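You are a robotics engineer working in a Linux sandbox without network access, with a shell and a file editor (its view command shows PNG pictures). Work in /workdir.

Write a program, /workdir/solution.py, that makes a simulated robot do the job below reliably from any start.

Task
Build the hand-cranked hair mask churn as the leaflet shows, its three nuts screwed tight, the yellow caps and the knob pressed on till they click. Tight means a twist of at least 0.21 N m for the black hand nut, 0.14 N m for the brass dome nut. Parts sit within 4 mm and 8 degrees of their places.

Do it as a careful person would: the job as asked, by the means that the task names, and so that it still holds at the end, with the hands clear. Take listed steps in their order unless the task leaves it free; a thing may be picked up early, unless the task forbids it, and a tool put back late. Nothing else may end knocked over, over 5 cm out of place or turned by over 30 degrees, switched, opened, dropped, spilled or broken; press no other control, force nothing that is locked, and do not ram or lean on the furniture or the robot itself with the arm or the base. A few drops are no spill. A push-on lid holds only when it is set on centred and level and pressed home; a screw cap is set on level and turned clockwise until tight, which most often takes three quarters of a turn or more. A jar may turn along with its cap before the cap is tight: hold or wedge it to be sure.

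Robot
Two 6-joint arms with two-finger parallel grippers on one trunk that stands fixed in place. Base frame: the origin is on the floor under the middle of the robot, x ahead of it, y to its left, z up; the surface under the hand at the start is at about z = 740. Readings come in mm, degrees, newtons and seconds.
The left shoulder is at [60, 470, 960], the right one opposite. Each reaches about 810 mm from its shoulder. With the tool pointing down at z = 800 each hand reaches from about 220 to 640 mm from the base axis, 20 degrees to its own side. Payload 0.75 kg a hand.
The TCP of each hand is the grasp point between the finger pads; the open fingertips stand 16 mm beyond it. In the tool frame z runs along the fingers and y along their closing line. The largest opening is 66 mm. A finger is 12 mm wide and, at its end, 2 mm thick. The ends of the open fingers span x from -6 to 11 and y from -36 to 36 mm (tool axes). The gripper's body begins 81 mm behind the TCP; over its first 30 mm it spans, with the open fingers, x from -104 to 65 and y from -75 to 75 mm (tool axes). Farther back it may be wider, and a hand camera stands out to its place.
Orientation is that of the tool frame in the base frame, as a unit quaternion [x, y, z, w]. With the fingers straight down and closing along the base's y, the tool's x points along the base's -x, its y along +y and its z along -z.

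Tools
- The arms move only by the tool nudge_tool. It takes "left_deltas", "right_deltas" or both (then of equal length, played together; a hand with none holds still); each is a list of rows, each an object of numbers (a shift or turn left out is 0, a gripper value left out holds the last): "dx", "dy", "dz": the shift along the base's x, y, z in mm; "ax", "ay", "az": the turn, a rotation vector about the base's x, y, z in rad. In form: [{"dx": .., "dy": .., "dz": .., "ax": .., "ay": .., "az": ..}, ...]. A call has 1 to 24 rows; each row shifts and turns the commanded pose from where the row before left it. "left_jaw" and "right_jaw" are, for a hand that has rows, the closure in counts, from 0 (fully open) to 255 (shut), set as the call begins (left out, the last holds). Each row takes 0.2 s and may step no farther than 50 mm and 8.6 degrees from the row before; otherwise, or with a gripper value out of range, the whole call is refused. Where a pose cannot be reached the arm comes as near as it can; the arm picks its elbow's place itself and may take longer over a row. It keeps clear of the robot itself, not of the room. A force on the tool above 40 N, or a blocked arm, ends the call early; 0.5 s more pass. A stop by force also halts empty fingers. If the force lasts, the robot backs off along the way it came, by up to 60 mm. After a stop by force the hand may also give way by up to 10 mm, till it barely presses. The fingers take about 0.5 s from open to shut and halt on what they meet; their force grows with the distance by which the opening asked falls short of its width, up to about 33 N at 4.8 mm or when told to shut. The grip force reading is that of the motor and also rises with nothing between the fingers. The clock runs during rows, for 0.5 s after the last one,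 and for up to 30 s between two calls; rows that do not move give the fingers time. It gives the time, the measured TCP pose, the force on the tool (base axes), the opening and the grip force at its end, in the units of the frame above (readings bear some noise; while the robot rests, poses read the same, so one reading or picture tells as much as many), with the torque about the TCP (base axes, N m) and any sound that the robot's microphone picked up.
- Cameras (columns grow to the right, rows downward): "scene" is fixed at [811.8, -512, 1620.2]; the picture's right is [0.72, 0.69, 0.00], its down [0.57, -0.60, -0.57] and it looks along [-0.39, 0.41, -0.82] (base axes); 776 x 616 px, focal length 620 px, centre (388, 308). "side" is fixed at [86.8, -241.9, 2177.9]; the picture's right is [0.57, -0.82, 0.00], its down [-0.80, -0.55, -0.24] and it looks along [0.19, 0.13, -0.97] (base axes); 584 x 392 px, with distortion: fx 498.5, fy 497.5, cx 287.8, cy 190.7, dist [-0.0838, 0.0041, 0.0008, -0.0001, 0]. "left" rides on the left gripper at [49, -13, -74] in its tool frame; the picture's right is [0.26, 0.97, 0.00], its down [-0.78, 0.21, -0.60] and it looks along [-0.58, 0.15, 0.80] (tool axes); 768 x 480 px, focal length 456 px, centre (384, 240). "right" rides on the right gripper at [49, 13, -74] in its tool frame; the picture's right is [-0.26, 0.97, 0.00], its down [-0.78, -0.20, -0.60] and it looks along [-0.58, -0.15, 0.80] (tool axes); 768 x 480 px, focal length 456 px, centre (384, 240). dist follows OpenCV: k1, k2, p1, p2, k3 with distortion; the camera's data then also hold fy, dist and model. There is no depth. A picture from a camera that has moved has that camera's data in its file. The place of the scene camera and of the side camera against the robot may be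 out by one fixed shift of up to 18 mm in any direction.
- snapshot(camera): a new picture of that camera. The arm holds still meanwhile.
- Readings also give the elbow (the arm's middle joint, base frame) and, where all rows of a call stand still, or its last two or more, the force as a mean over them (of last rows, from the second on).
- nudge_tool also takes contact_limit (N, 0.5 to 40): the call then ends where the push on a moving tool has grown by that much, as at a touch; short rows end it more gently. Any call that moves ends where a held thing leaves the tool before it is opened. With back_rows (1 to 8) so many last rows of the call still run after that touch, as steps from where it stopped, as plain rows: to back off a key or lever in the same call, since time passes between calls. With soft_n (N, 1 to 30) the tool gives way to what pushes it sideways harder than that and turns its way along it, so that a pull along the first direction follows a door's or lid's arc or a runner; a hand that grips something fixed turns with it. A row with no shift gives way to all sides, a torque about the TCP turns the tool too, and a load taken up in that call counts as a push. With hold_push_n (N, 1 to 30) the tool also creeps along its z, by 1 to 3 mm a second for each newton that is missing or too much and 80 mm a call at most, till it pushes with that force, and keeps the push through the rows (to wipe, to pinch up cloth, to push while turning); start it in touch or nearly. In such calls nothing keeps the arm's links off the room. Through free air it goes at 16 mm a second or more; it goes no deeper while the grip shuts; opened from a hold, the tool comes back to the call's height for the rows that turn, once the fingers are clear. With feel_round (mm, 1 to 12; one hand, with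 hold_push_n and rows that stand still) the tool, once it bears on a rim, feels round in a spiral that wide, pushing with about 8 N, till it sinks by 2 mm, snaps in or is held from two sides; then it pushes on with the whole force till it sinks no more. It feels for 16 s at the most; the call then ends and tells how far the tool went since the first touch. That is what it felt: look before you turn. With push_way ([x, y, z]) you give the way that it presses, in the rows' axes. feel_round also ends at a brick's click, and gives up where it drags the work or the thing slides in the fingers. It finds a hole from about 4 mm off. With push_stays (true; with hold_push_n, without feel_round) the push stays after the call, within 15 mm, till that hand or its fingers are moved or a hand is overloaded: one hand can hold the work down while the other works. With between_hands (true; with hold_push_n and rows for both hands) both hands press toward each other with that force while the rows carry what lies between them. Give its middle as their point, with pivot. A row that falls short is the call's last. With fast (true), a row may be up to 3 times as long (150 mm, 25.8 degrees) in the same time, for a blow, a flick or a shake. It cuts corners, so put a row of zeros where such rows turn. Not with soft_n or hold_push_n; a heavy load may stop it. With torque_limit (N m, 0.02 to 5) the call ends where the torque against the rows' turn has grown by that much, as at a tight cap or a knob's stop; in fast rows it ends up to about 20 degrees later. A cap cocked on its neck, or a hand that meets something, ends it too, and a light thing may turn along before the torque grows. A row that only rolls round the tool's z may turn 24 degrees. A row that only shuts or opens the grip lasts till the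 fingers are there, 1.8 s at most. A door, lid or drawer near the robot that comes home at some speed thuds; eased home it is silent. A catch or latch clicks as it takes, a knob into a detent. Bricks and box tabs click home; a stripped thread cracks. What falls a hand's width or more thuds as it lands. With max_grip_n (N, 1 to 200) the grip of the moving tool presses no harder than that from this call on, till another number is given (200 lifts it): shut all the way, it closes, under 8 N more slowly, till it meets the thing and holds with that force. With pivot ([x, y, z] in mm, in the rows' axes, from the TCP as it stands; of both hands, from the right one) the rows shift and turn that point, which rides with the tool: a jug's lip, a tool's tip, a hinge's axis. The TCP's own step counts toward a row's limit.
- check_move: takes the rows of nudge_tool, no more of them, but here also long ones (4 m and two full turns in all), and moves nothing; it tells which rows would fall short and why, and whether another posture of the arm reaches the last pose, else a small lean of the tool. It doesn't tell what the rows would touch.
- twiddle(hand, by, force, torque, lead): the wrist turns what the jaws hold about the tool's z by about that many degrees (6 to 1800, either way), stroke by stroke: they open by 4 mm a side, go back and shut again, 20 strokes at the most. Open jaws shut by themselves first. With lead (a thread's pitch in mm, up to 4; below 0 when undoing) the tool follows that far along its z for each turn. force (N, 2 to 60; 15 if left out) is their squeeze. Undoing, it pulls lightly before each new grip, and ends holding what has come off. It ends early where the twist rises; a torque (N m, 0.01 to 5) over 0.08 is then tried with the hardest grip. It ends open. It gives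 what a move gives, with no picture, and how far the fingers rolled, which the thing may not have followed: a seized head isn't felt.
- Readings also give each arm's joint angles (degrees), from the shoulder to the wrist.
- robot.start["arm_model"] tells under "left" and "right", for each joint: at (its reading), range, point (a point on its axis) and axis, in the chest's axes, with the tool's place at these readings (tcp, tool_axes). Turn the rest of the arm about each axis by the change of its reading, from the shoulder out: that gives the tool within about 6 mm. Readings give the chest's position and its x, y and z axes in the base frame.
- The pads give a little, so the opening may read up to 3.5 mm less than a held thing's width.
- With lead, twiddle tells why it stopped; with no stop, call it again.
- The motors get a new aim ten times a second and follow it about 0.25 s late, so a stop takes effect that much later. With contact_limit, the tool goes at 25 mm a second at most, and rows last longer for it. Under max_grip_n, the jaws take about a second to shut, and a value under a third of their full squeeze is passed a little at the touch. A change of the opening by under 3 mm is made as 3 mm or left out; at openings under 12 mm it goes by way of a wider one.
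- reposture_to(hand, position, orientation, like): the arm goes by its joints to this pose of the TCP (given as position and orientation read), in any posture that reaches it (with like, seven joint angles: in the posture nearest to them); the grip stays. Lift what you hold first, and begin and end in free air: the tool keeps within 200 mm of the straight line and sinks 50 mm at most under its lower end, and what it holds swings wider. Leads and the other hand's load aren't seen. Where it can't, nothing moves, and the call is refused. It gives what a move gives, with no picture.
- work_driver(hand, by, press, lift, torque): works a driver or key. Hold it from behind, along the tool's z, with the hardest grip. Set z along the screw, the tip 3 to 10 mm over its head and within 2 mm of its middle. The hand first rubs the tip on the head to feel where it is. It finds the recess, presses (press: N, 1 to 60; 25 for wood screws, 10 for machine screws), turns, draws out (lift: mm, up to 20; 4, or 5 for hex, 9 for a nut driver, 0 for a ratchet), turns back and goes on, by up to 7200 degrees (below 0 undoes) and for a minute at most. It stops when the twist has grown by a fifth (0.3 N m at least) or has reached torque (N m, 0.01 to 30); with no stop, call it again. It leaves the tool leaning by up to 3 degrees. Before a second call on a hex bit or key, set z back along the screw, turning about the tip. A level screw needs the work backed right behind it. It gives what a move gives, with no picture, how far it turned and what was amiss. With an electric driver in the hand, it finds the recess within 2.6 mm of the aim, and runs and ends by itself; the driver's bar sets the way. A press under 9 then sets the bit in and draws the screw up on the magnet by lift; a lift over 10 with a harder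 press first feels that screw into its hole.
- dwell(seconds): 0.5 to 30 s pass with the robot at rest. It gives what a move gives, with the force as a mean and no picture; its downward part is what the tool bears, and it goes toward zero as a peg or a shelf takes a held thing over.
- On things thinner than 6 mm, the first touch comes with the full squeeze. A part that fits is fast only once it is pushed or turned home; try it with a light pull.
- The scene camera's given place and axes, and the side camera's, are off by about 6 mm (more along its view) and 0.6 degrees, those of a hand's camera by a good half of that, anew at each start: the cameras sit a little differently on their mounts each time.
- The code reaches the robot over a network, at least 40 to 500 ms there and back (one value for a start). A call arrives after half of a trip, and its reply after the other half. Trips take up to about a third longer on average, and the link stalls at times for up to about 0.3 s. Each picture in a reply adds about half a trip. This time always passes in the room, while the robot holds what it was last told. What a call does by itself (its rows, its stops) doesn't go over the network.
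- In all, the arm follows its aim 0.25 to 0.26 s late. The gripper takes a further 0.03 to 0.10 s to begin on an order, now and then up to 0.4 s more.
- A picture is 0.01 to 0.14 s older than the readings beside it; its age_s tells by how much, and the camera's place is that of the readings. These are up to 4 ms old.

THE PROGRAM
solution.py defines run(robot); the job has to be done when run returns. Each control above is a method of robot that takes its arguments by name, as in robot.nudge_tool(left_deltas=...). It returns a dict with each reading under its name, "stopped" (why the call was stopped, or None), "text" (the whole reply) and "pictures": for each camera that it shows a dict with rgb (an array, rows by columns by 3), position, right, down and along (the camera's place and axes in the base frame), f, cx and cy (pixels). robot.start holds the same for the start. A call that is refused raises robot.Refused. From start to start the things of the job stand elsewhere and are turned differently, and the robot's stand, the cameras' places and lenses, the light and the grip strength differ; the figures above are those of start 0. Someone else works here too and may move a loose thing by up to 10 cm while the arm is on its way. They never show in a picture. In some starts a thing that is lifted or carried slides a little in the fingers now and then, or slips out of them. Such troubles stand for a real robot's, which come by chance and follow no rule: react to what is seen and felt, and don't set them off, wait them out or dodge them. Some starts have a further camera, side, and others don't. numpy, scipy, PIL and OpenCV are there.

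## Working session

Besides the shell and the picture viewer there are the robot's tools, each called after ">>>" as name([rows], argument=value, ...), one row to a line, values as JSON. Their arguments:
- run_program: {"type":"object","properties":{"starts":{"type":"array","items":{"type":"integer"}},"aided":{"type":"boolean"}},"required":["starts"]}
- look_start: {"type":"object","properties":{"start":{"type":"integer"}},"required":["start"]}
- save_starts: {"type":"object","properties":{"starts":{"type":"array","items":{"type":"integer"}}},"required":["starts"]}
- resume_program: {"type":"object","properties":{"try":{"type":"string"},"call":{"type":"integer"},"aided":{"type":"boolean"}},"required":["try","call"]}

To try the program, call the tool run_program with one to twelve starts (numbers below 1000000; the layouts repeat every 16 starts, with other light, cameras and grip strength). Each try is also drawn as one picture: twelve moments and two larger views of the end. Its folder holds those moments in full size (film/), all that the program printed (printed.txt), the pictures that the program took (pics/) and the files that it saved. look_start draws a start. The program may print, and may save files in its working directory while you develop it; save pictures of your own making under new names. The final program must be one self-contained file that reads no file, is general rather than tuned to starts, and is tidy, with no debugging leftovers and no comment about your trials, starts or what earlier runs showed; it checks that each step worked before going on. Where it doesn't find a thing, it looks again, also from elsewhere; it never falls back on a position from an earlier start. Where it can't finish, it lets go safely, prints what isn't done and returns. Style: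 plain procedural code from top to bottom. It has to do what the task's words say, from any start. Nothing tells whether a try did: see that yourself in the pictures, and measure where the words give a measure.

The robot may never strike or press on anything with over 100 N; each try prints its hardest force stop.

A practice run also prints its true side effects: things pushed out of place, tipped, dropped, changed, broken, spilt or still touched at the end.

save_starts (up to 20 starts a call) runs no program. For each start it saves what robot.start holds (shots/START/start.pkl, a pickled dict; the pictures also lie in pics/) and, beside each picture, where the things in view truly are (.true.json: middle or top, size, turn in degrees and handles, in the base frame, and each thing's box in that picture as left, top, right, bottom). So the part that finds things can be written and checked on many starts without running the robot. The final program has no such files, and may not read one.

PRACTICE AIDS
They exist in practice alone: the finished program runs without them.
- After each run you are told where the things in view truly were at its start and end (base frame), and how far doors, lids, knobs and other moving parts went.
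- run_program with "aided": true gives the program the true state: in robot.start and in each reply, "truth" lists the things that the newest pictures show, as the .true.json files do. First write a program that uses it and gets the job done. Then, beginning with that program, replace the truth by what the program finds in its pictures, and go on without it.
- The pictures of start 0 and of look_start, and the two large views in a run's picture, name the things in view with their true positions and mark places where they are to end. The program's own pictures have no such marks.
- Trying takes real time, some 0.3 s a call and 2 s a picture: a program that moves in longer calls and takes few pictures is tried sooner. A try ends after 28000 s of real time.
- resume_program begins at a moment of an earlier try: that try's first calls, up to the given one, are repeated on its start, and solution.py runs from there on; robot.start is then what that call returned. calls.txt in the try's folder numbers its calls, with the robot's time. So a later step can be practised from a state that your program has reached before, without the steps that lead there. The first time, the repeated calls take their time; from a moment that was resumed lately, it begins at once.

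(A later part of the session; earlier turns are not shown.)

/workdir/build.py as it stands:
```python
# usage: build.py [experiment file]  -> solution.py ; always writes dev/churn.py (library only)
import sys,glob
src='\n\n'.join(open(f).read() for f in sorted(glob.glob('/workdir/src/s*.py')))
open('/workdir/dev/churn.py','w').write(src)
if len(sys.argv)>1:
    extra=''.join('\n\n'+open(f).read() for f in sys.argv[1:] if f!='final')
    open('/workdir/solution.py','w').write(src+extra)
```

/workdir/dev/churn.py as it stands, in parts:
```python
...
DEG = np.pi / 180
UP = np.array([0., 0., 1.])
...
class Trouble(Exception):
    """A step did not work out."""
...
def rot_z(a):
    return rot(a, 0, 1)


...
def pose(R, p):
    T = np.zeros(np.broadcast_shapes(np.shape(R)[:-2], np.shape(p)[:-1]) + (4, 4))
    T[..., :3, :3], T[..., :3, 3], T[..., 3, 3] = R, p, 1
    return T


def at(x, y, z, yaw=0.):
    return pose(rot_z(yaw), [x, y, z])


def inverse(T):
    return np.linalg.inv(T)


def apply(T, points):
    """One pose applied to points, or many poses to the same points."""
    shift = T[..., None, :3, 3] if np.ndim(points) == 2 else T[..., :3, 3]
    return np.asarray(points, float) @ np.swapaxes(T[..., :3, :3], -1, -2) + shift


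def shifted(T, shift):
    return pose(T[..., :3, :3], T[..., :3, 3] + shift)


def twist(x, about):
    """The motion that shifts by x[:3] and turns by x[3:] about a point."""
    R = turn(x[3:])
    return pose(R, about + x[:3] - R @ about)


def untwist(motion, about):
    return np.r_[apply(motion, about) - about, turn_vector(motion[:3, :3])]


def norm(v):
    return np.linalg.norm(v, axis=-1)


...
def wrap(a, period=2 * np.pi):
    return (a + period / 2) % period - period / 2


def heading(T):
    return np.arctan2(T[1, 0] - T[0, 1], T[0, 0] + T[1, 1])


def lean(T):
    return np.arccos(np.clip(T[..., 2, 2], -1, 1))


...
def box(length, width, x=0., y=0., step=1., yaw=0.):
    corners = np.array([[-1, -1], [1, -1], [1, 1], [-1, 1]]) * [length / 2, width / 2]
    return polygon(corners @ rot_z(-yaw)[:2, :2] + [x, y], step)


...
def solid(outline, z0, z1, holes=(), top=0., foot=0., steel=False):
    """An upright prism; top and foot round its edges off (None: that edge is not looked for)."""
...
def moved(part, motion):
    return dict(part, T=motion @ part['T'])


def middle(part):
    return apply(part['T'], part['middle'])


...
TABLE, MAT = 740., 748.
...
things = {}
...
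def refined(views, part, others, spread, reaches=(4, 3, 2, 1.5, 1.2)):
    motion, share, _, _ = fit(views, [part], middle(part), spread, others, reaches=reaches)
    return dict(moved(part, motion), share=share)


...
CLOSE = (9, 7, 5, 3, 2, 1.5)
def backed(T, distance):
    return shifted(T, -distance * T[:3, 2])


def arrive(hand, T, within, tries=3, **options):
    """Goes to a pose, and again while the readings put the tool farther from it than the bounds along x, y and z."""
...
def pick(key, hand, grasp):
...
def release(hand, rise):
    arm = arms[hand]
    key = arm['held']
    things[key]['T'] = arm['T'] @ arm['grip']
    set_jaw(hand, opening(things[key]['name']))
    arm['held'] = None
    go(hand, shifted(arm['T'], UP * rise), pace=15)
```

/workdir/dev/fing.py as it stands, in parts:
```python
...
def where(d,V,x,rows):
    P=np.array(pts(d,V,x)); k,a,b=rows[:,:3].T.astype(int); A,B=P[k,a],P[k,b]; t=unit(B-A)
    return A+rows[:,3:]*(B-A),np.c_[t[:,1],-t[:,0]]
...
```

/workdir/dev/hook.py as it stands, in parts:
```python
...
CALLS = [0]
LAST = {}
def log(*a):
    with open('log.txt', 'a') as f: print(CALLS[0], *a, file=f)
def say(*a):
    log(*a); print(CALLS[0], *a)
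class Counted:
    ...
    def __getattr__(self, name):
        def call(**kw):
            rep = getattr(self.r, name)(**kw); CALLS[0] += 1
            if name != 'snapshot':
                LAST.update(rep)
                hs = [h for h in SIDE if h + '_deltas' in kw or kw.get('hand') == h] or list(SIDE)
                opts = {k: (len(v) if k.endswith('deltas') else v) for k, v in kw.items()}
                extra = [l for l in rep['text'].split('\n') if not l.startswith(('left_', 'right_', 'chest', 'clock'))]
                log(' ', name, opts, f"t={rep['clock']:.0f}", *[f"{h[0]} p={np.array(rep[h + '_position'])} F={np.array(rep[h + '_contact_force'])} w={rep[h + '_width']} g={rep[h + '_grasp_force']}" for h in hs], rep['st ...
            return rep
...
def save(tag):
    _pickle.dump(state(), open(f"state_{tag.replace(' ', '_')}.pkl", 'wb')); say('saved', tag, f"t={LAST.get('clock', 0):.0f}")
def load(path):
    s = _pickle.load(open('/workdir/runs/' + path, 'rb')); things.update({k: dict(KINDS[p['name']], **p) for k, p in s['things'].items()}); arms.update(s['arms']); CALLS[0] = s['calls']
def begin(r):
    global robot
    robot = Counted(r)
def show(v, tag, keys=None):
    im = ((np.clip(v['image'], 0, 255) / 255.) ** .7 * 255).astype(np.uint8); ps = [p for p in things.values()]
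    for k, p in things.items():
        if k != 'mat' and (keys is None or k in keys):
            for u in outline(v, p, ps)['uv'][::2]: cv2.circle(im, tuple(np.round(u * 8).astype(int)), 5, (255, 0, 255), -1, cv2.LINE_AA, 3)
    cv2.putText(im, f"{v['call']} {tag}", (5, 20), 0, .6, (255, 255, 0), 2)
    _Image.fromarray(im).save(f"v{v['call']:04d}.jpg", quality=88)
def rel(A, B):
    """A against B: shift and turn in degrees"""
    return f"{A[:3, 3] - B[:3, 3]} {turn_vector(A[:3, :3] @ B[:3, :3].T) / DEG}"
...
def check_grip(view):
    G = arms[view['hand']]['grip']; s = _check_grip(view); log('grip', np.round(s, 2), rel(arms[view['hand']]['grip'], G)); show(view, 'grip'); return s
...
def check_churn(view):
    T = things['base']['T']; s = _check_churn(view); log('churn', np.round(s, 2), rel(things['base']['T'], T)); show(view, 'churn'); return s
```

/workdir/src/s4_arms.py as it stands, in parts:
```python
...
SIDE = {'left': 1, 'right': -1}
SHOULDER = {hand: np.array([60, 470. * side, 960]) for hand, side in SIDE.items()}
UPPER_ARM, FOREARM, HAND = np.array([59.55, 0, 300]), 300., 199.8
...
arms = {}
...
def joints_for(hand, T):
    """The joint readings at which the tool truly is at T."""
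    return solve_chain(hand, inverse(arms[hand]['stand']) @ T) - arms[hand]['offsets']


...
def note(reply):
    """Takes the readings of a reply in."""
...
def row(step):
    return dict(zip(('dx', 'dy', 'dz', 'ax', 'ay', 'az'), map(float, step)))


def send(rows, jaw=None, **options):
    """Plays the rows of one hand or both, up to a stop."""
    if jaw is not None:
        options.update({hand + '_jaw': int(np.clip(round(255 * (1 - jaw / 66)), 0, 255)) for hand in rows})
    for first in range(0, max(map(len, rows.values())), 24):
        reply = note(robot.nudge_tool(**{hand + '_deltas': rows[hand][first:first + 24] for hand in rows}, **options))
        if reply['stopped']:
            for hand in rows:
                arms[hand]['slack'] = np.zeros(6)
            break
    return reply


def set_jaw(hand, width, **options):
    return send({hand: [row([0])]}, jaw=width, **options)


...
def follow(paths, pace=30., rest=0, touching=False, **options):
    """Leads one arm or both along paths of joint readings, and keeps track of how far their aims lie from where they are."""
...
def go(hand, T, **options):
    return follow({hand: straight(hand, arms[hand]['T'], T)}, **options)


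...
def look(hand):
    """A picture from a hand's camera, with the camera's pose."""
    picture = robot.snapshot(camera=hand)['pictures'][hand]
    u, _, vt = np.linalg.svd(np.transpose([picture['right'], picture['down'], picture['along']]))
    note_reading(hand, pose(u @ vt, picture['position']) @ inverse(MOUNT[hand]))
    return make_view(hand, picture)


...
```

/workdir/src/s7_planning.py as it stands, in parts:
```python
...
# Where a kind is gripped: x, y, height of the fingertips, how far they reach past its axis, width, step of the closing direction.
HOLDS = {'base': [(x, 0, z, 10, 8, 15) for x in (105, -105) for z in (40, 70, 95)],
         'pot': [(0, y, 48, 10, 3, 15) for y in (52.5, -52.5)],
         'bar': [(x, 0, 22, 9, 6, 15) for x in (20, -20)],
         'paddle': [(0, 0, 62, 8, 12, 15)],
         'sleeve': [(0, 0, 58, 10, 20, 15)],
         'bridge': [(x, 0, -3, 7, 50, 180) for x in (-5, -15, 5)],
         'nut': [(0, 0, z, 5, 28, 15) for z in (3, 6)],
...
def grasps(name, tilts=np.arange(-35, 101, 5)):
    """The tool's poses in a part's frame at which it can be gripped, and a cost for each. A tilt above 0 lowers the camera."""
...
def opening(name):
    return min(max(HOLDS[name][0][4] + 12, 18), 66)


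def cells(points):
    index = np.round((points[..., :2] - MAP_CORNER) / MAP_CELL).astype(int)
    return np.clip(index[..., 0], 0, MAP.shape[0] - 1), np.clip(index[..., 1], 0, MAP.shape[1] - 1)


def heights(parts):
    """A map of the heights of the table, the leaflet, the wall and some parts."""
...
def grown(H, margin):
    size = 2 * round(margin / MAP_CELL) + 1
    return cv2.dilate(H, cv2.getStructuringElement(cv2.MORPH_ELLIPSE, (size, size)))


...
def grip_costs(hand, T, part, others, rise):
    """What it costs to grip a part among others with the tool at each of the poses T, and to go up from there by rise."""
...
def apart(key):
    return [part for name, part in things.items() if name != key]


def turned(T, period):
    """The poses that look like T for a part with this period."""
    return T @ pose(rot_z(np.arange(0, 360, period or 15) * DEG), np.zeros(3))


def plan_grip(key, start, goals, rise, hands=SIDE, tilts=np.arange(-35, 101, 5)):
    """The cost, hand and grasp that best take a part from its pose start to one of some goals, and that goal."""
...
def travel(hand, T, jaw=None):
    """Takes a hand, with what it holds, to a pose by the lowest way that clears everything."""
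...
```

View /tmp/a.png

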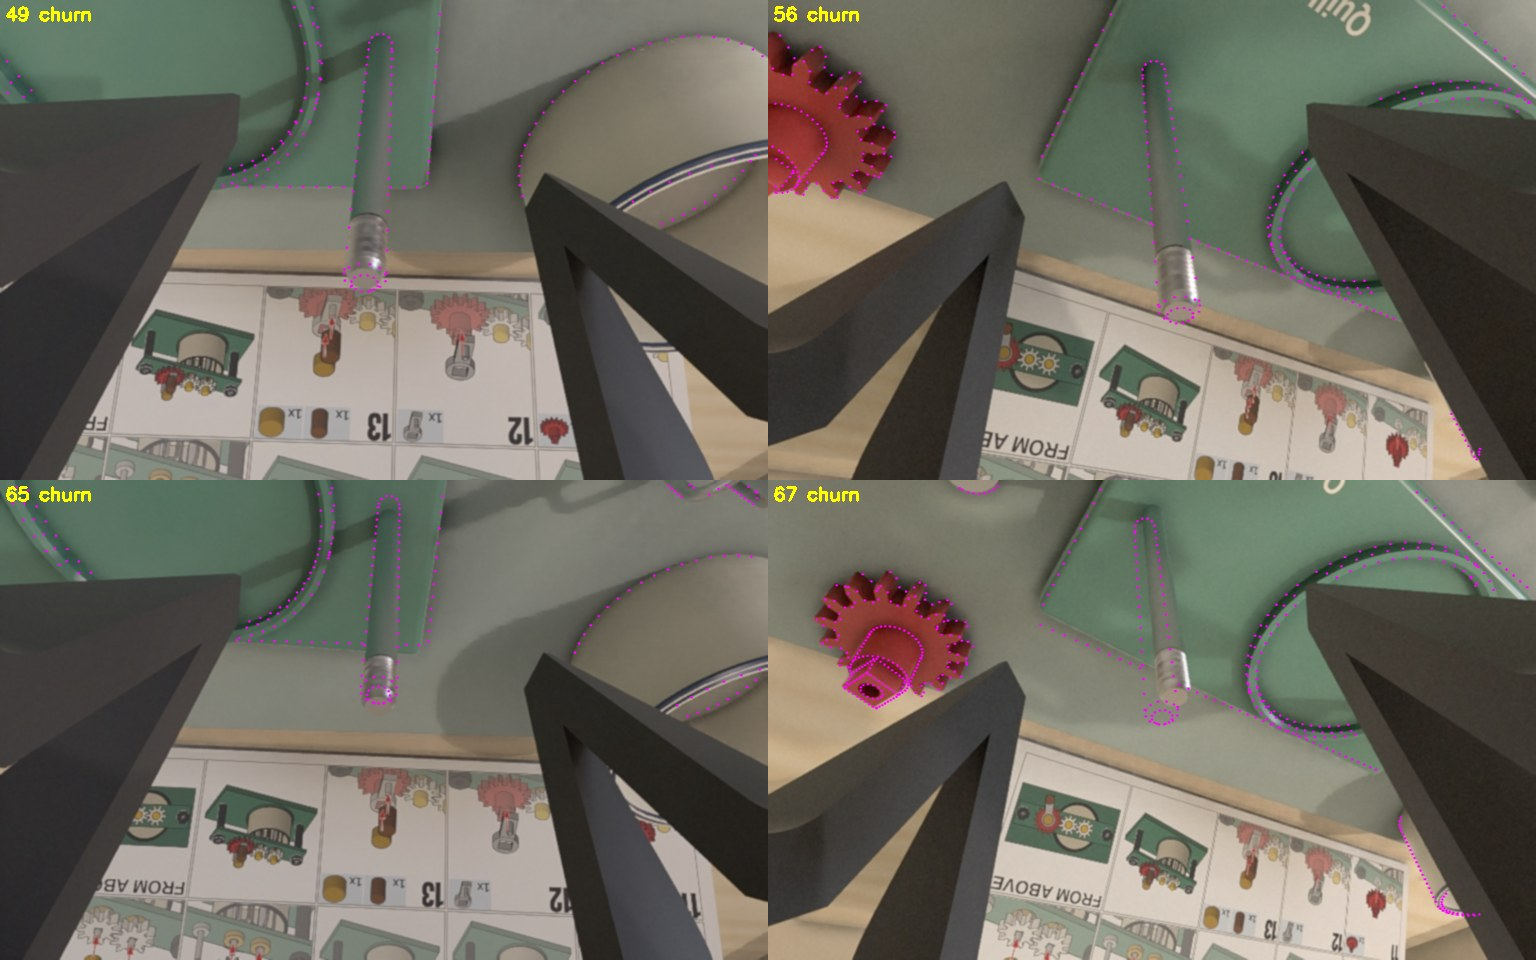

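```bash
cd /workdir
python3 - <<'E'
s=open('src/s7_planning.py').read()
s=s.replace("for x in (105, -105) for z in (40, 70, 95)]","for x in (105, -105) for z in (40, 70, 95, 108)]").replace("(x, 0, z, 10, 8, 15)","(x, 0, z, 6, 8, 15)")
s=s.replace("(x, 0, -3, 7, 50, 180) for x in (-5, -15, 5)","(x, 0, -2, 6, 50, 180) for x in (-5, -15, 5, 15)")
s=s.replace("    return min(max(HOLDS[name][0][4] + 12, 18), 66)","    return min(max(HOLDS[name][0][4] + 12, 18), 59)")
open('src/s7_planning.py','w').write(s)
E
cat > src/s9_building.py <<'E'
# ---------------------------------------------------------------- moving the churn within reach

STUD_TOPS, AXLE_TOP = [(-105, 0, 120), (105, 0, 120)], (-45, 0, 169)


def stretch(T, points):
    """For poses of the base, the longest way from the nearer shoulder to the wrist of an upright hand over one of some points."""
    wrists = apply(T, np.array(points) + [0, 0, HAND + 20])
    return np.minimum(*(norm(wrists - shoulder) for shoulder in SHOULDER.values())).max(-1)


def between(A, B, share):
    return twist(share * untwist(B @ inverse(A), A[:3, 3]), A[:3, 3]) @ A


def base_site(points):
    """The pose to which the base can be slid, clear of the loose parts, that brings some of its points best within reach."""
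    T = things['base']['T']
    loose = [part for part in things.values() if not part.get('placed')]
    H = np.maximum(grown(heights(loose), 6), grown(heights([part for part in loose if part['name'] == 'bridge']) * 1, 6))
    if not things['bridge'].get('placed'):
        bridge = things['bridge']
        H = np.maximum(H, heights([dict(bridge, solids=[solid(box(130, 82), 0, 8)])]))
    rim = np.c_[things['base']['solids'][0]['outline']['p'], np.zeros(len(things['base']['solids'][0]['outline']['p']))]
    askew = wrap(heading(T) - heading(things['mat']['T']), np.pi)
    x, y, share = (a.ravel() for a in np.meshgrid(np.arange(-120, 30, 3.), np.arange(-135, 136, 3.), [0, .5, 1]))
    moves = np.c_[x, y, -share * askew]

    def along(moves, t):
        return pose(rot_z(heading(T) + t * moves[:, 2]), T[:3, 3] + t * moves * [1, 1, 0])

    cost = np.maximum(stretch(along(moves, 1), points), 565) + .03 * norm(moves[:, :2]) + 20 * np.abs(askew) * (1 - share)
    moves = moves[np.argsort(cost)]
    at_start = (H[cells(apply(T, rim))] > MAT + 1).sum()
    for batch in np.array_split(moves, len(moves) // 500):
        for t in (1, .8, .6, .4, .2):
            batch = batch[(H[cells(apply(along(batch, t), rim))] > MAT + 1).sum(1) <= at_start * (1.2 - t) * 1.25]
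        if len(batch):
            return along(batch, 1)[0]
    return T


def move_churn(motion):
    for key, part in things.items():
        if part.get('placed'):
            things[key] = moved(part, motion)


def slide_base(goal):
    """Slides the base with both hands, which grip the studs or the nuts on them."""
    start, grips = things['base']['T'], {}
    for hand, side in SIDE.items():
        stud = max(apply(start, STUD_TOPS), key=lambda point: side * point[1])
        key = next((key for key in ('nut', 'nut 2') if things[key].get('placed') and norm(middle(things[key]) - stud) < 20), 'base')
        G, own = grasps(things[key]['name'], np.arange(-10, 46, 5))
        T = things[key]['T'] @ G
        cost = own + np.where(norm(T[:, :2, 3] - stud[:2]) < 30, 0, np.inf) + grip_costs(hand, T, things[key], apart(key), 40)
        move_churn(goal @ inverse(start))
        cost += grip_costs(hand, things[key]['T'] @ G, things[key], apart(key), 40)
        move_churn(start @ inverse(goal))
        if not np.isfinite(cost.min()):
            raise Trouble('the base cannot be gripped')
        grips[hand] = key, G[cost.argmin()]
    for hand, (key, grasp) in grips.items():
        travel(hand, backed(things[key]['T'] @ grasp, 60), jaw=66)
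        check_churn(look(hand))
    for hand, (key, grasp) in grips.items():
        go(hand, backed(things[key]['T'] @ grasp, 25), jaw=opening(things[key]['name']))
        arrive(hand, things[key]['T'] @ grasp, 2, pace=10)
    send({hand: [row([0])] for hand in SIDE}, jaw=0)
    start, tools = things['base']['T'], {hand: arms[hand]['T'] for hand in SIDE}
    count = int(norm(apply(goal, STUD_TOPS) - apply(start, STUD_TOPS)).max() / 4) + 2
    aims, lag = [between(start, goal, k / count) for k in range(count + 1)], dict(left=0, right=0)
    for _ in range(3):
        follow({hand: [joints_for(hand, shifted(T @ inverse(start) @ tools[hand], 6 * UP + lag[hand])) for T in aims] for hand in SIDE},
               touching=True, rest=2)
        miss = {hand: ((goal @ inverse(start) @ tools[hand])[:3, 3] - arms[hand]['T'][:3, 3]) * [1, 1, 0] for hand in SIDE}
        if max(map(norm, miss.values())) < 2.5:
            break
        aims, lag = [goal], {hand: lag[hand] + .8 * miss[hand] for hand in SIDE}
    follow({hand: [joints_for(hand, pose(arms[hand]['T'][:3, :3], [*arms[hand]['T'][:2, 3], tools[hand][2, 3]]))] for hand in SIDE}, rest=1)
    was, now = (np.array([T[:3, 3] * [1, 1, 0] for T in poses]) for poses in (tools.values(), [arms[hand]['T'] for hand in SIDE]))
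    angle = np.arctan2(*(now[0] - now[1])[1::-1]) - np.arctan2(*(was[0] - was[1])[1::-1])
    move_churn(twist(np.r_[(now - was).mean(0), UP * angle], was.mean(0)))
    for hand, (key, _) in grips.items():
        set_jaw(hand, opening(things[key]['name']) + 6)
    for hand in SIDE:
        go(hand, shifted(arms[hand]['T'], UP * 30))
        go(hand, backed(arms[hand]['T'], 40), jaw=66)
        check_churn(look(hand))
E
cat > dev/xput.py <<'E'
def goal_of(host,x,z,yaw=0): return things[host]['T']@at(x,0,z,yaw*DEG)
def refit(view,key,spread=(1.5,1.5,.5,.01,.01,.03)):
    T=things[key]['T']; things[key]=refined([view],things[key],apart(key),spread,CLOSE); log('refit',key,round(things[key]['share'],2),rel(things[key]['T'],T)); show(view,'refit '+key)
def offset(hand,goal):
    return apply(inverse(goal),(arms[hand]['T']@arms[hand]['grip'])[:3,3])
def tool_for(hand,goal,h):
    arm=arms[hand]; P=goal@at(0,0,h)
    if things[arm['held']]['period'] in (0,45):
        P=P@at(0,0,0,heading(inverse(P)@arm['plan']@arm['grip']))
    return P@inverse(arm['grip'])
def fetch(key,goal,entry,tilts=np.arange(-35,101,5),hands=SIDE):
    p=things[key]; cost,hand,G,g=plan_grip(key,p['T'],turned(goal,p['period']),entry+25,tilts=tilts,hands=hands)
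    say('plan',key,hand,round(cost,1),'tilt',round(np.degrees(np.arctan2(np.hypot(G[0,2],G[1,2]),-G[2,2]))))
    pick(key,hand,G); arms[hand]['plan']=g@G
    return hand,round(heading(inverse(goal)@g)/DEG)
def put(hand,host,x,z,yaw,entry,seat=0):
    arm=arms[hand]; key=arm['held']; goal=lambda: goal_of(host,x,z,yaw)
    travel(hand,tool_for(hand,goal(),entry+28)); v=look(hand); check_grip(v); check_churn(v)
    if host!='base': refit(v,host)
    arrive(hand,tool_for(hand,goal(),entry+6),[1.2,1.2,3],pace=8); v=look(hand); check_grip(v); check_churn(v)
    say(key,'above',offset(hand,goal())-[0,0,entry])
    go(hand,tool_for(hand,goal(),entry-7),pace=3,touching=True,rest=1); o=offset(hand,goal()); say(key,'in',o-[0,0,entry],arm['force'])
    if o[2]>entry-3 and entry>4:
        rep=send({hand:[row([0])]*2},hold_push_n=8,feel_round=4,push_way=[0,0,-1]); arm['slack']=np.zeros(6); say(key,'felt',offset(hand,goal())-[0,0,entry],arm['force'])
    go(hand,tool_for(hand,goal(),-4),pace=6,touching=True,rest=1); say(key,'seated',offset(hand,goal()),arm['force']); v=look(hand); check_grip(v)
def leave(hand,rise):
    key=arms[hand]['held']; go(hand,shifted(arms[hand]['T'],UP*0)); release(hand,rise); things[key]['placed']=True
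    go(hand,backed(arms[hand]['T'],30),jaw=66); v=look(hand); check_churn(v); refit(v,key,(2,2,2,.02,.02,.05)); say(key,'in base',rel(inverse(things['base']['T'])@things[key]['T'],np.eye(4))); save(key)
def step(key,host,x,z,entry,yaw=0,rise=30,**kw):
    hand,turn_=fetch(key,goal_of(host,x,z,yaw),entry,**kw); put(hand,host,x,z,yaw+turn_,entry); leave(hand,rise)
E
cat > dev/x16.py <<'E'
def run(r):
    begin(r); load('014_start1/state_survey.pkl'); note(r.start); things['base']['placed']=True
    goal=base_site([*STUD_TOPS,AXLE_TOP]); say('site',goal[:3,3],heading(goal)/DEG,stretch(goal,[*STUD_TOPS,AXLE_TOP]))
    slide_base(goal); say('base',things['base']['T'][:3,3],heading(things['base']['T'])/DEG); save('base')
    step('pot','base',25,16,5,rise=30)
    step('bar','base',25,19,70,rise=60)
E
python3 build.py dev/hook.py dev/xput.py dev/x16.py
```

```text
(no output)
```

>>> resume_program(try="014_start1", call=46)

```text
start 1: the program ran to its end; ended at 229 s after 70 calls; force stops 0; side effects: none; picture: runs/015_start1/film.png
truly, at the start (base frame, mm): churn base middle [493.0, 10.0, 808.0], turned -90.0 degrees; enamel pot middle [550.0, 232.0, 783.0], turned -90.0 degrees; pivot bar middle [435.0, 402.0, 768.0], turned -178.0 degrees; wire paddle middle [447.0, 187.0, 800.0], turned -49.0 degrees; black sleeve middle [408.0, 360.0, 789.0], turned -90.0 degrees; brass bush middle [369.0, 225.0, 755.0], turned 34.0 degrees; small gear middle [587.0, -359.0, 754.0], turned 159.0 degrees; wire paddle middle [615.0, 427.0, 792.0], turned -40.0 degrees; black sleeve middle [343.0, 360.0, 789.0], turned -90.0 degrees; brass bush middle [417.0, 298.0, 755.0], turned 119.0 degrees; small gear middle [457.0, -399.0, 752.0], turned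 -47.0 degrees; green bridge middle [353.0, 10.0, 791.0], turned -90.0 degrees; steel collar middle [484.0, -195.0, 752.0], turned 77.0 degrees; big gear middle [583.0, -204.0, 770.0], turned 151.0 degrees; crank arm middle [403.0, -195.0, 761.0], turned -90.0 degrees; yellow shaft cap middle [324.0, -403.0, 749.0], turned -4.0 degrees
truly, at the end (base frame, mm): churn base middle [459.0, -24.0, 808.0], turned -90.0 degrees; enamel pot middle [459.0, 2.0, 801.0], turned -112.0 degrees; pivot bar middle [465.0, 2.0, 792.0], turned -94.0 degrees; wire paddle middle [446.0, 186.0, 800.0], turned -49.0 degrees; black sleeve middle [407.0, 359.0, 789.0], turned -90.0 degrees; brass bush middle [368.0, 224.0, 755.0], turned 34.0 degrees; small gear middle [586.0, -360.0, 754.0], turned 159.0 degrees; wire paddle middle [615.0, 427.0, 792.0], turned -40.0 degrees; black sleeve middle [342.0, 359.0, 789.0], turned -90.0 degrees; brass bush middle [416.0, 297.0, 755.0], turned 119.0 degrees; small gear middle [456.0, -400.0, 752.0], turned -46.0 degrees; green bridge middle [352.0, 9.0, 791.0], turned -90.0 degrees; steel collar middle [483.0, -196.0, 752.0], turned 77.0 degrees; big gear middle [582.0, -205.0, 770.0], turned 151.0 degrees; crank arm middle [402.0, -196.0, 761.0], turned -90.0 degrees; yellow shaft cap middle [324.0, -403.0, 749.0], turned -4.0 degrees
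46 site [456.3 -25.7 749.2] 89.99667960311865 590.0868198704864
69 base [454.8 -24.3 749.1] 89.80397404195516
69 saved base t=133
69 plan pot left 0.5 tilt 15
84 pot above [-1.9  1.8  5.1]
85 pot in [ 1.1 -0.5 -4.9] [-2.6  4.4  5.5]
86 pot seated [ 2.2 -1.2  0. ] [-3.4  6.   8.5]
92 pot in base [22.7 -0.4 16.4] [  -1.4   -0.2 -119. ]
92 saved pot t=168
92 plan bar left 2.9 tilt 20
107 bar above [1.2 0.1 5.1]
108 bar in [-1.  -1.3 -0. ] [-5.2  6.9  0. ]
109 bar felt [  1.3  -1.8 -69.7] [-7.5  5.5  7.6]
110 bar seated [ 0.  -4.6  0.4] [-8.3  7.1 15.7]
116 bar in base [25.9 -5.8 19.6] [ 1.5  0.3 -4.1]
116 saved bar t=228
```

```bash
cd /workdir; cat > dev/v.py <<'E'
# usage: v.py run [call numbers or a-b] : sheet of overlays
import sys,glob; from PIL import Image; import numpy as np
d=glob.glob(f'/workdir/runs/{sys.argv[1]}*')[0]; fs=sorted(glob.glob(d+'/v*.jpg')); num=lambda f:int(f[-8:-4]); out=[]
for a in sys.argv[2:]:
    lo,hi=(map(int,a.split('-')) if '-' in a else (int(a),int(a))); out+=[f for f in fs if lo<=num(f)<=hi]
out=out or fs; cols=1 if len(out)==1 else 2 if len(out)<=4 else 3; w=768 if cols<3 else 600
ims=[np.array(Image.open(f).resize((w,w*5//8),Image.LANCZOS)) for f in out[:12]]; ims+=[ims[0]*0]*(-len(ims)%cols)
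Image.fromarray(np.vstack([np.hstack(ims[i:i+cols]) for i in range(0,len(ims),cols)])).save('/tmp/a.png')
E
sed -i "s/if not l.startswith(('left_', 'right_', 'chest', 'clock'))/if not l.startswith(('left_', 'right_', 'chest', 'clock', 'left joints', 'right joints'))/" dev/hook.py
sed -E 's/ (left|right) joints allow[^]]*\]//g; s/nudge_tool //; s/_deltas//g' runs/015_start1/log.txt | cut -c1-260 | sed -n '10,200p'; python3 dev/v.py 015 70-120
```

```text
55   {'left': 1} t=116 l p=[494.5 113.6 806.8] F=[-6.   5.   0.9] w=19.5 g=0.1 
56   {'right': 2, 'right_jaw': 178} t=117 r p=[491.7 -96.1 832.5] F=[-5.2 -4.2  1.5] w=19.5 g=0.0 
57   {'right': 4} t=118 r p=[494.9 -92.2 808.9] F=[-4.6 -4.3  1.4] w=19.5 g=0.1 
58   {'left': 1, 'right': 1, 'left_jaw': 255, 'right_jaw': 255} t=119 l p=[494.1 112.3 806.7] F=[-5.1  4.9  0.6] w=7.4 g=33.5 r p=[493.5 -90.1 808.7] F=[-3.4 -3.   3.8] w=7.4 g=33.0 
59   {'left': 17, 'right': 17} t=123 l p=[459.6  78.4 806.7] F=[-3.6  3.6 -1.4] w=7.4 g=32.7 r p=[ 457.7 -124.   808.5] F=[ 8.8 10.6 -6.9] w=7.4 g=33.1 
60   {'left': 3, 'right': 3} t=124 l p=[459.9  77.4 809.3] F=[-5.5  4.5 -7.8] w=7.7 g=32.6 r p=[ 457.9 -125.5  808.7] F=[ 3.3  4.5 -7.8] w=7.4 g=32.7 
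61   {'left': 2, 'right': 2} t=125 l p=[460.   77.3 806.7] F=[-3.2  2.1  4.9] w=7.7 g=33.3 r p=[ 458.2 -125.5  808.4] F=[ 0.1  0.3 -2.4] w=7.4 g=32.7 
62   {'left': 1, 'left_jaw': 155} t=127 l p=[459.9  77.2 806.7] F=[ 2.7 -2.1  0.2] w=25.6 g=0.1 
63   {'right': 1, 'right_jaw': 155} t=128 r p=[ 458.4 -127.2  808.2] F=[-1.3 -1.8 -0.8] w=25.6 g=0.1 
64   {'left': 2} t=129 l p=[459.4  77.4 829.3] F=[ 0.8 -2.5 -3.9] w=25.6 g=0.1 
65   {'left': 2, 'left_jaw': 0} t=130 l p=[455.8  79.3 869.1] F=[ 0.6 -1.5 -3.1] w=65.6 g=0.2 
66 churn 0.65 [-0.5  1.1  0.4] [-0.  -0.   0.1]
67   {'right': 2} t=132 r p=[ 458.7 -127.9  833.7] F=[ 0.2 -0.2 -4.4] w=25.6 g=0.1 
68   {'right': 2, 'right_jaw': 0} t=133 r p=[ 457.  -133.5  874.6] F=[-0.6  0.4 -3.7] w=65.6 g=0.1 
69 churn 0.62 [ 0.4 -0.5 -0.4] [0.  0.1 0.1]
69 base [454.8 -24.3 749.1] 89.80397404195516
69 saved base t=133
69 plan pot left 0.5 tilt 15
70   {'right': 22} t=138 r p=[ 299.5 -396.4 1055.6] F=[5.1 1.2 0.5] w=65.6 g=0.1 
71   {'left': 22, 'left_jaw': 0} t=144 l p=[503.4 204.  880.1] F=[ 1.4 -0.1  2.1] w=65.6 g=0.0 
72 seen pot True 0.65 [-1.3 -0.8 -0. ] [-0.   0.3 -0. ]
73   {'left': 4, 'left_jaw': 185} t=145 l p=[503.4 198.8 836.5] F=[-1.1  0.4  1.4] w=17.9 g=0.0 
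74   {'left': 3} t=147 l p=[507.6 194.1 811.4] F=[-4.   2.9  0.7] w=17.9 g=0.1 
75   {'left': 1} t=147 l p=[509.2 193.8 811.7] F=[ 1.2  0.2 -2.7] w=17.9 g=0.2 
76   {'left': 1} t=148 l p=[509.5 193.8 812.9] F=[-1.2 -0.1 -3.5] w=17.9 g=0.1 
77   {'left': 1, 'left_jaw': 255} t=149 l p=[510.  194.2 813.3] F=[ 2.  -0.5 -0.4] w=2.9 g=33.3 
78   {'left': 6} t=151 l p=[508.3 194.3 853.5] F=[ 1.6 -0.8 -5.8] w=2.9 g=33.3 
79   {'left': 24} t=157 l p=[406.4 -17.9 869.1] F=[ 0.3 -0.5 -0.3] w=2.9 g=32.9 
80   {'left': 1} t=157 l p=[406.4 -17.9 868.7] F=[0.5 0.1 0.7] w=2.9 g=32.9 
81 grip 0.46 [ 0.5 -0.2 -0.7] [ 0.2 -0.5 -0.7]
81 churn 0.25 [ 0.3 -1.1  0.1] [-0.  -0.   0.2]
82   {'left': 4} t=159 l p=[408.1 -19.  840.3] F=[ 0.7 -0.5  0.9] w=2.9 g=32.9 
83   {'left': 1} t=160 l p=[407.4 -17.4 839.6] F=[-3.8  5.7 -1.2] w=2.9 g=33.4 
84 grip 0.5 [-0.   0.   0.1] [ 0.1 -0.1 -0. ]
84 churn 0.48 [ 0.4 -0.2  0.4] [ 0.  -0.  -0.2]
84 pot above [-1.9  1.8  5.1]
85   {'left': 6} t=162 l p=[407.7 -19.6 829.6] F=[-2.6  4.4  5.5] w=2.9 g=33.0 
85 pot in [ 1.1 -0.5 -4.9] [-2.6  4.4  5.5]
86   {'left': 2} t=163 l p=[408.2 -20.6 829.5] F=[-3.4  6.   8.5] w=2.9 g=33.6 
86 pot seated [ 2.2 -1.2  0. ] [-3.4  6.   8.5]
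87 grip 0.55 [-1.6 -0.3  0.3] [-0.  -1.1  0.3]
88   {'left': 1} t=164 l p=[408.1 -20.6 829.8] F=[-5.2  6.7 -0.3] w=2.9 g=32.7 
89   {'left': 1, 'left_jaw': 185} t=165 l p=[407.9 -21.  829.9] F=[-1.5  2.6  0.9] w=17.9 g=0.1 
90   {'left': 3} t=166 l p=[408.  -21.  848.8] F=[ 1.5 -1.9 -3.5] w=17.9 g=0.0 
91   {'left': 2, 'left_jaw': 0} t=168 l p=[405.9 -14.7 875.2] F=[ 2.1 -3.6 -2.9] w=65.6 g=0.1 
92 churn 0.56 [-0.5  0.4 -1. ] [ 0.  -0.  -0.1]
92 refit pot 0.68 [-0.8  1.  -0.1] [ 0.5 -0.1  0. ]
92 pot in base [22.7 -0.4 16.4] [  -1.4   -0.2 -119. ]
92 saved pot t=168
92 plan bar left 2.9 tilt 20
93   {'right': 3} t=169 r p=[ 296.9 -399.5 1039.3] F=[0.  0.5 2.4] w=65.6 g=0.1 
94   {'left': 24, 'left_jaw': 0} t=175 l p=[467.6 334.5 918. ] F=[ 7.6 -2.5 -2.1] w=65.6 g=0.1 
95   {'left': 14, 'left_jaw': 0} t=178 l p=[428.  413.2 860.1] F=[ 0.6 -1.3  2.3] w=65.6 g=0.0 
96 seen bar True 0.83 [-1.6 -0.5  0.1] [-0.2  0.4 -0.2]
97   {'left': 3, 'left_jaw': 185} t=180 l p=[419.5 407.1 811.6] F=[ 0.7 -0.3  2.4] w=17.9 g=0.1 
98   {'left': 4} t=181 l p=[413.2 402.1 787.4] F=[0.9 0.  1.9] w=17.9 g=0.0 
99   {'left': 1, 'left_jaw': 255} t=182 l p=[412.3 402.1 786.3] F=[-2.9 -0.1  4.2] w=4.5 g=32.9 
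100   {'left': 6} t=184 l p=[412.3 402.6 835. ] F=[-0.4 -0.9 -3. ] w=4.5 g=32.3 
101   {'left': 24} t=190 l p=[506.9 215.8 914.7] F=[-7.1  3.5 -1.6] w=4.5 g=33.0 
102   {'left': 21} t=195 l p=[457.6 -22.8 894.1] F=[ 1.6 -2.6  1.5] w=4.5 g=33.0 
103 grip 0.72 [-0.7  0.5  1.2] [-0.  -0.3  0.7]
103 churn 0.83 [-0.   0.7  0.1] [0. 0. 0.]
104   {'left': 3} t=196 l p=[458.6 -22.5 878.2] F=[  7.5 -10.6  -1.5] w=4.5 g=33.1 
105   {'left': 1} t=197 l p=[459.4 -20.3 882.4] F=[ 9.  -9.6 -0.7] w=4.5 g=33.0 
106   {'left': 1} t=198 l p=[457.3 -22.1 882.8] F=[ 1.2 -1.1 -1.9] w=4.5 g=33.3 
107 grip 0.74 [0.  0.  0.1] [ 0.  -0.   0.1]
107 churn 0.79 [-0.1  0.   0.3] [ 0.  0. -0.]
107 bar above [1.2 0.1 5.1]
108   {'left': 6} t=200 l p=[457.9 -23.2 878.5] F=[-5.2  6.9  0. ] w=4.5 g=33.5 
108 bar in [-1.  -1.3 -0. ] [-5.2  6.9  0. ]
109   {'left': 2, 'hold_push_n': 8, 'feel_round': 4, 'push_way': [0, 0, -1]} t=222 l p=[457.8 -19.7 809.3] F=[-7.5  5.5  7.6] w=4.5 g=33.1  the left tool went since the first touch: [-1.8, 4.5, -0.4]
109 bar felt [  1.3  -1.8 -69.7] [-7.5  5.5  7.6]
110   {'left': 3} t=223 l p=[461.4 -22.1 808.8] F=[-8.3  7.1 15.7] w=4.5 g=33.7 
110 bar seated [ 0.  -4.6  0.4] [-8.3  7.1 15.7]
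111 grip 0.8 [-0.6  0.7 -0.6] [1.2 0.5 3.1]
112   {'left': 1} t=224 l p=[461.5 -22.2 808.9] F=[-7.   5.2  8.7] w=4.5 g=33.0 
113   {'left': 1, 'left_jaw': 185} t=225 l p=[465.5 -16.2 801.5] F=[-1.3 -1.3  2.8] w=18.9 g=0.1 
114   {'left': 6} t=227 l p=[464.6 -11.  840. ] F=[ 1.5 -1.3 -4.1] w=18.6 g=0.2 
115   {'left': 2, 'left_jaw': 0} t=228 l p=[461.1  -5.7 870.1] F=[ 6.4 -7.9 -2.4] w=65.9 g=0.1 
116 churn 0.38 [ 0.3  0.9 -0.5] [-0.  -0.   0.2]
116 refit bar 0.55 [ 0.4  0.6 -0.8] [-0.4  1.3 -0.8]
116 bar in base [25.9 -5.8 19.6] [ 1.5  0.3 -4.1]
116 saved bar t=228
```

View /tmp/a.png

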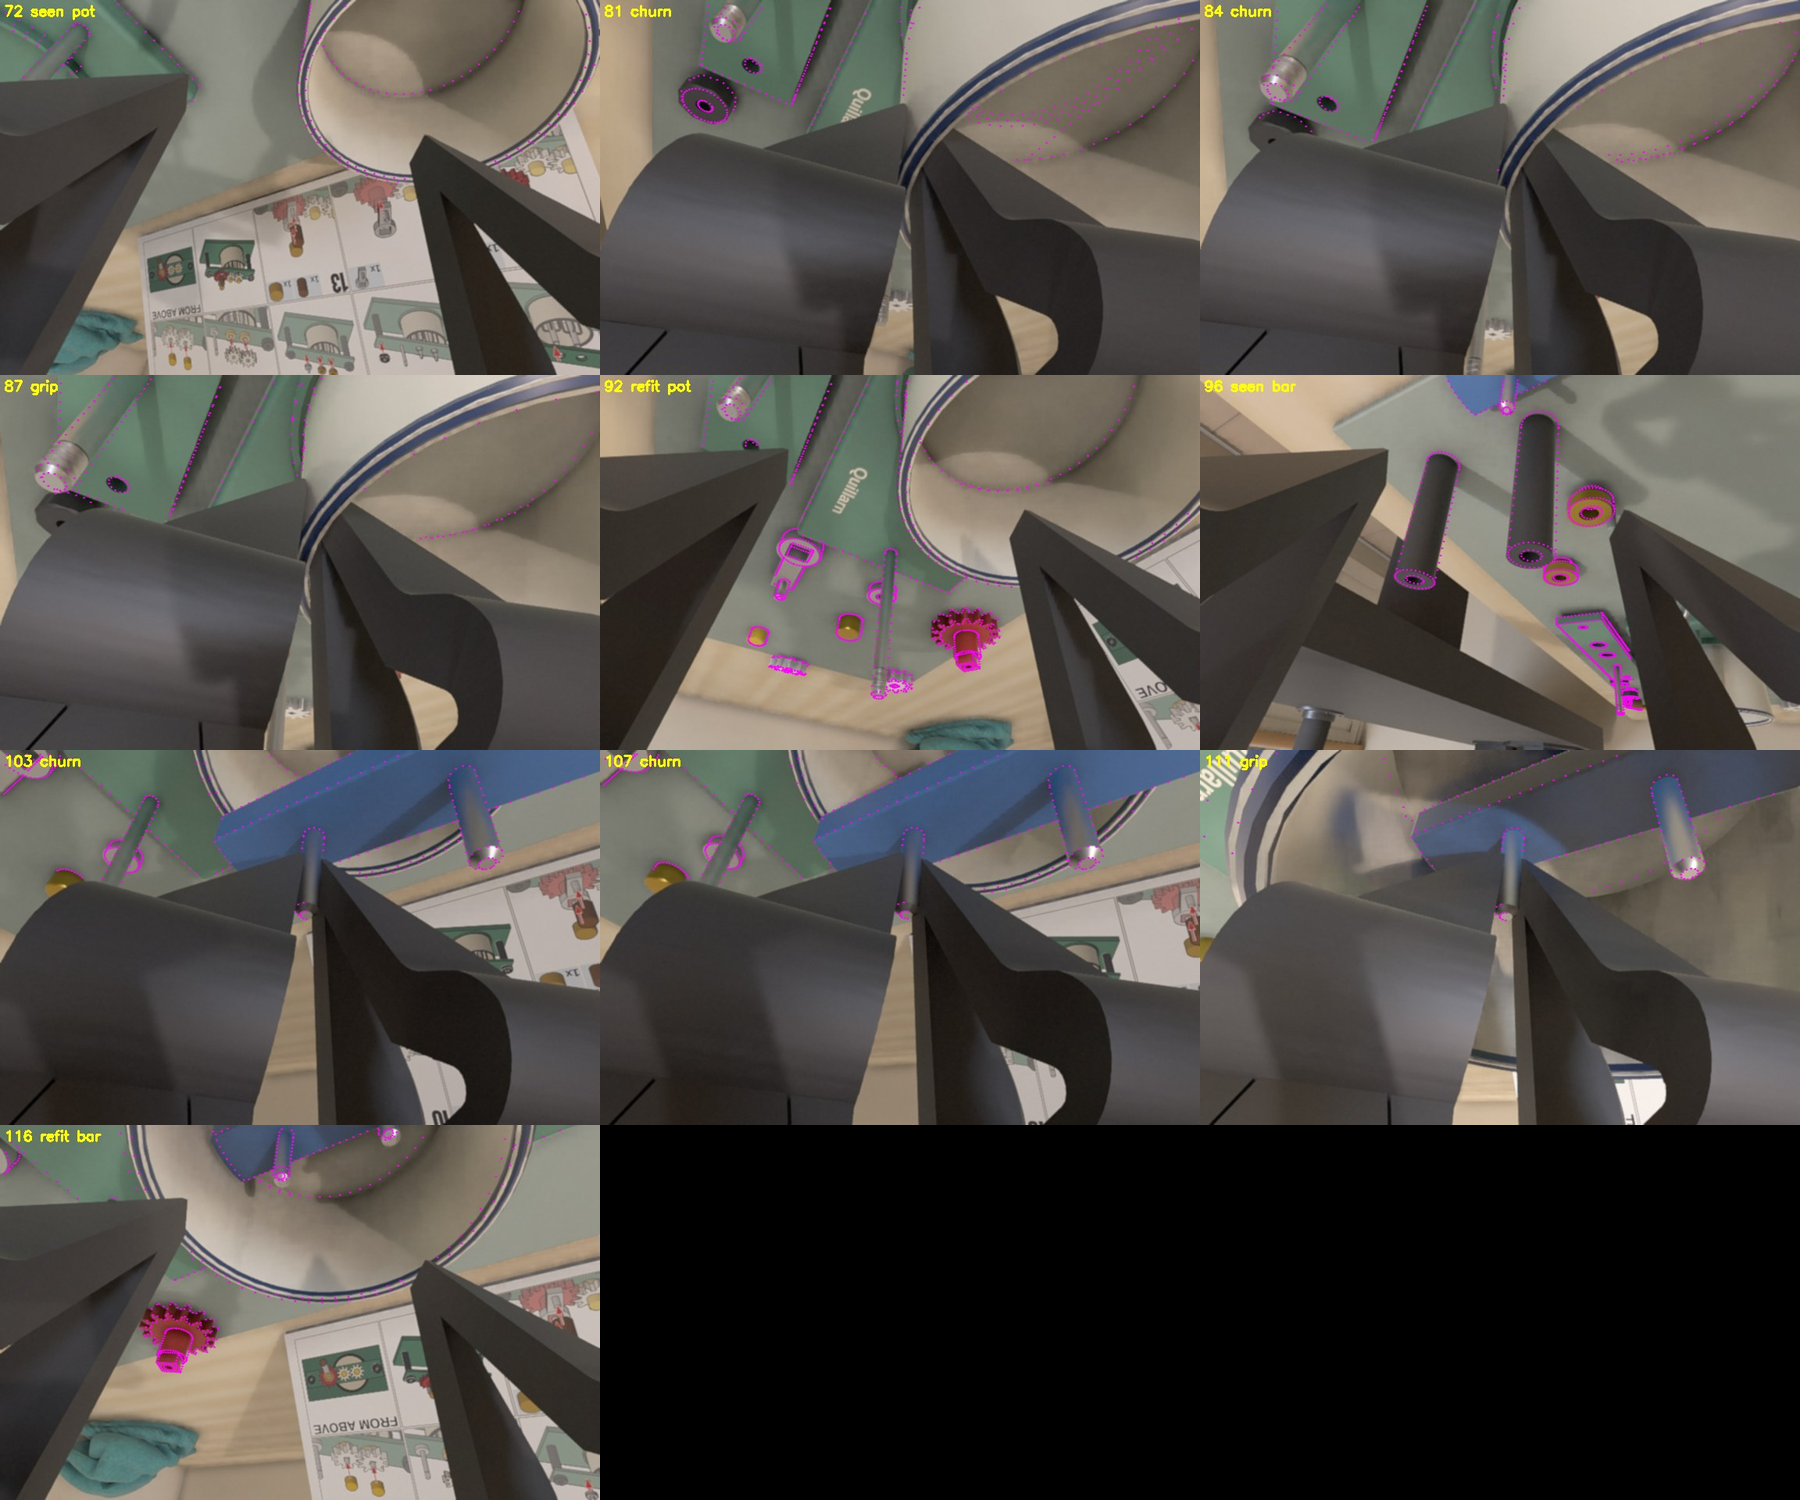

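```bash
cd /workdir && python3 - <<'E'
s=open('dev/hook.py').read()
s=s.replace("            if name != 'snapshot':\n","            if rep.get('truth'): TRUTH[:] = rep['truth'] if isinstance(rep['truth'], list) else rep['truth']['things']; TRUTH_AT[0] = CALLS[0]\n            if name != 'snapshot':\n")
s=s.replace("LAST = {}\n","LAST = {}\nTRUTH, TRUTH_AT = [], [0]\n")
s+='''
TRUE_NAME = {'base': 'churn base', 'pot': 'enamel pot', 'bar': 'pivot bar', 'paddle': 'wire paddle', 'sleeve': 'black sleeve', 'bush': 'brass bush', 'gear': 'small gear', 'bridge': 'green bridge', 'collar': 'steel collar', 'big gear': 'big gear', 'crank': 'crank arm', 'cap': 'yellow shaft cap'}
TRUE_BASE = []
def truly(key):
    """true middle of a part in the true base's frame, beside my estimate in my base's frame"""
    b = [t for t in TRUTH if t['name'] == 'churn base']
    if b: TRUE_BASE[:] = b
    p = things[key]; mine = inverse(things['base']['T']) @ p['T']; m = apply(mine, p['middle'])
    text = f"mine {m} yaw {heading(mine) / DEG:.1f} tilt {lean(mine) / DEG:.1f}"
    if not TRUE_BASE: return text
    b = TRUE_BASE[0]; B = inverse(at(b['centre'][0], b['centre'][1], 748, (b['yaw'] + 180) * DEG))
    ts = [t for t in TRUTH if TRUE_NAME.get(p['name'], p['name'].split()[-1]) in t['name']]
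    if not ts: return text
    t = min(ts, key=lambda t: norm(apply(B, t['centre']) - m))
    return text + f" true {apply(B, t['centre'])} yaw {wrap(t['yaw'] - b['yaw'], 360):.1f} tilt {t.get('tilt')} z {np.array(t.get('foot_top_z', [0, 0])) - 748}"
'''
open('dev/hook.py','w').write(s)
s=open('dev/xput.py').read()
a=s.index('def put('); b=s.index('def step(')
s=s[:a]+'''def push(hand,force,**kw):
    rep=send({hand:[row([0])]*kw.pop('rows',2)},hold_push_n=force,push_way=[0,0,-1],**kw); return rep
def relax(hand):
    send({hand:[row([0])]*3},soft_n=1); arms[hand]['slack']=np.zeros(6)
def put(hand,host,x,z,yaw,entry,mode='soft'):
    arm=arms[hand]; key=arm['held']; goal=lambda: goal_of(host,x,z,yaw)
    travel(hand,tool_for(hand,goal(),entry+28)); v=look(hand); check_grip(v); check_churn(v)
    if host!='base': refit(v,host)
    go(hand,tool_for(hand,goal(),entry+8),pace=8); v=look(hand); check_grip(v); check_churn(v)
    say(key,'above',offset(hand,goal())-[0,0,entry]); log(truly(key)); save(key+' above')
    push(hand,4); say(key,'touch',offset(hand,goal())-[0,0,entry],arm['force'])
    if offset(hand,goal())[2]>max(entry-4,3):
        push(hand,8,soft_n=1,rows=6); say(key,'soft',offset(hand,goal())-[0,0,entry],arm['force'])
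    if offset(hand,goal())[2]>max(entry-4,3):
        push(hand,8,feel_round=4); say(key,'felt',offset(hand,goal())-[0,0,entry],arm['force'])
    if offset(hand,goal())[2]>3: push(hand,6,soft_n=1)
    say(key,'seated',offset(hand,goal()),arm['force']); v=look(hand); check_grip(v); log(truly(key))
def leave(hand,rise):
    key=arms[hand]['held']; relax(hand); release(hand,rise); things[key]['placed']=True
    go(hand,backed(arms[hand]['T'],30),jaw=66); v=look(hand); check_churn(v); refit(v,key,(2,2,1,.02,.02,.05)); say(key,truly(key)); save(key)
'''+s[b:]
open('dev/xput.py','w').write(s)
E
cat > dev/x16.py <<'E'
def run(r):
    begin(r); load('015_start1/state_pot.pkl'); note(r.start)
    look('left'); say([ (t['name'],t['centre'],t.get('tilt'),t.get('foot_top_z')) for t in TRUTH if 'pot' in t['name'] or 'base' in t['name']], [t['name'] for t in TRUTH])
    step('bar','base',25,23,5,rise=60)
    step('paddle','bar',-20,11,29,rise=45)
    step('paddle 2','bar',20,11,29,rise=45)
E
python3 build.py dev/hook.py dev/xput.py dev/x16.py; cat > dev/l.sh <<'E'
sed -E 's/nudge_tool //; s/_deltas//g; s/\x27//g; s/ +/ /g' /workdir/runs/$1*/log.txt | awk -v a=${2:-0} -v b=${3:-99999} '$1>=a && $1<=b' | cut -c1-${4:-230}
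E
chmod +x dev/l.sh
```

```text
(no output)
```

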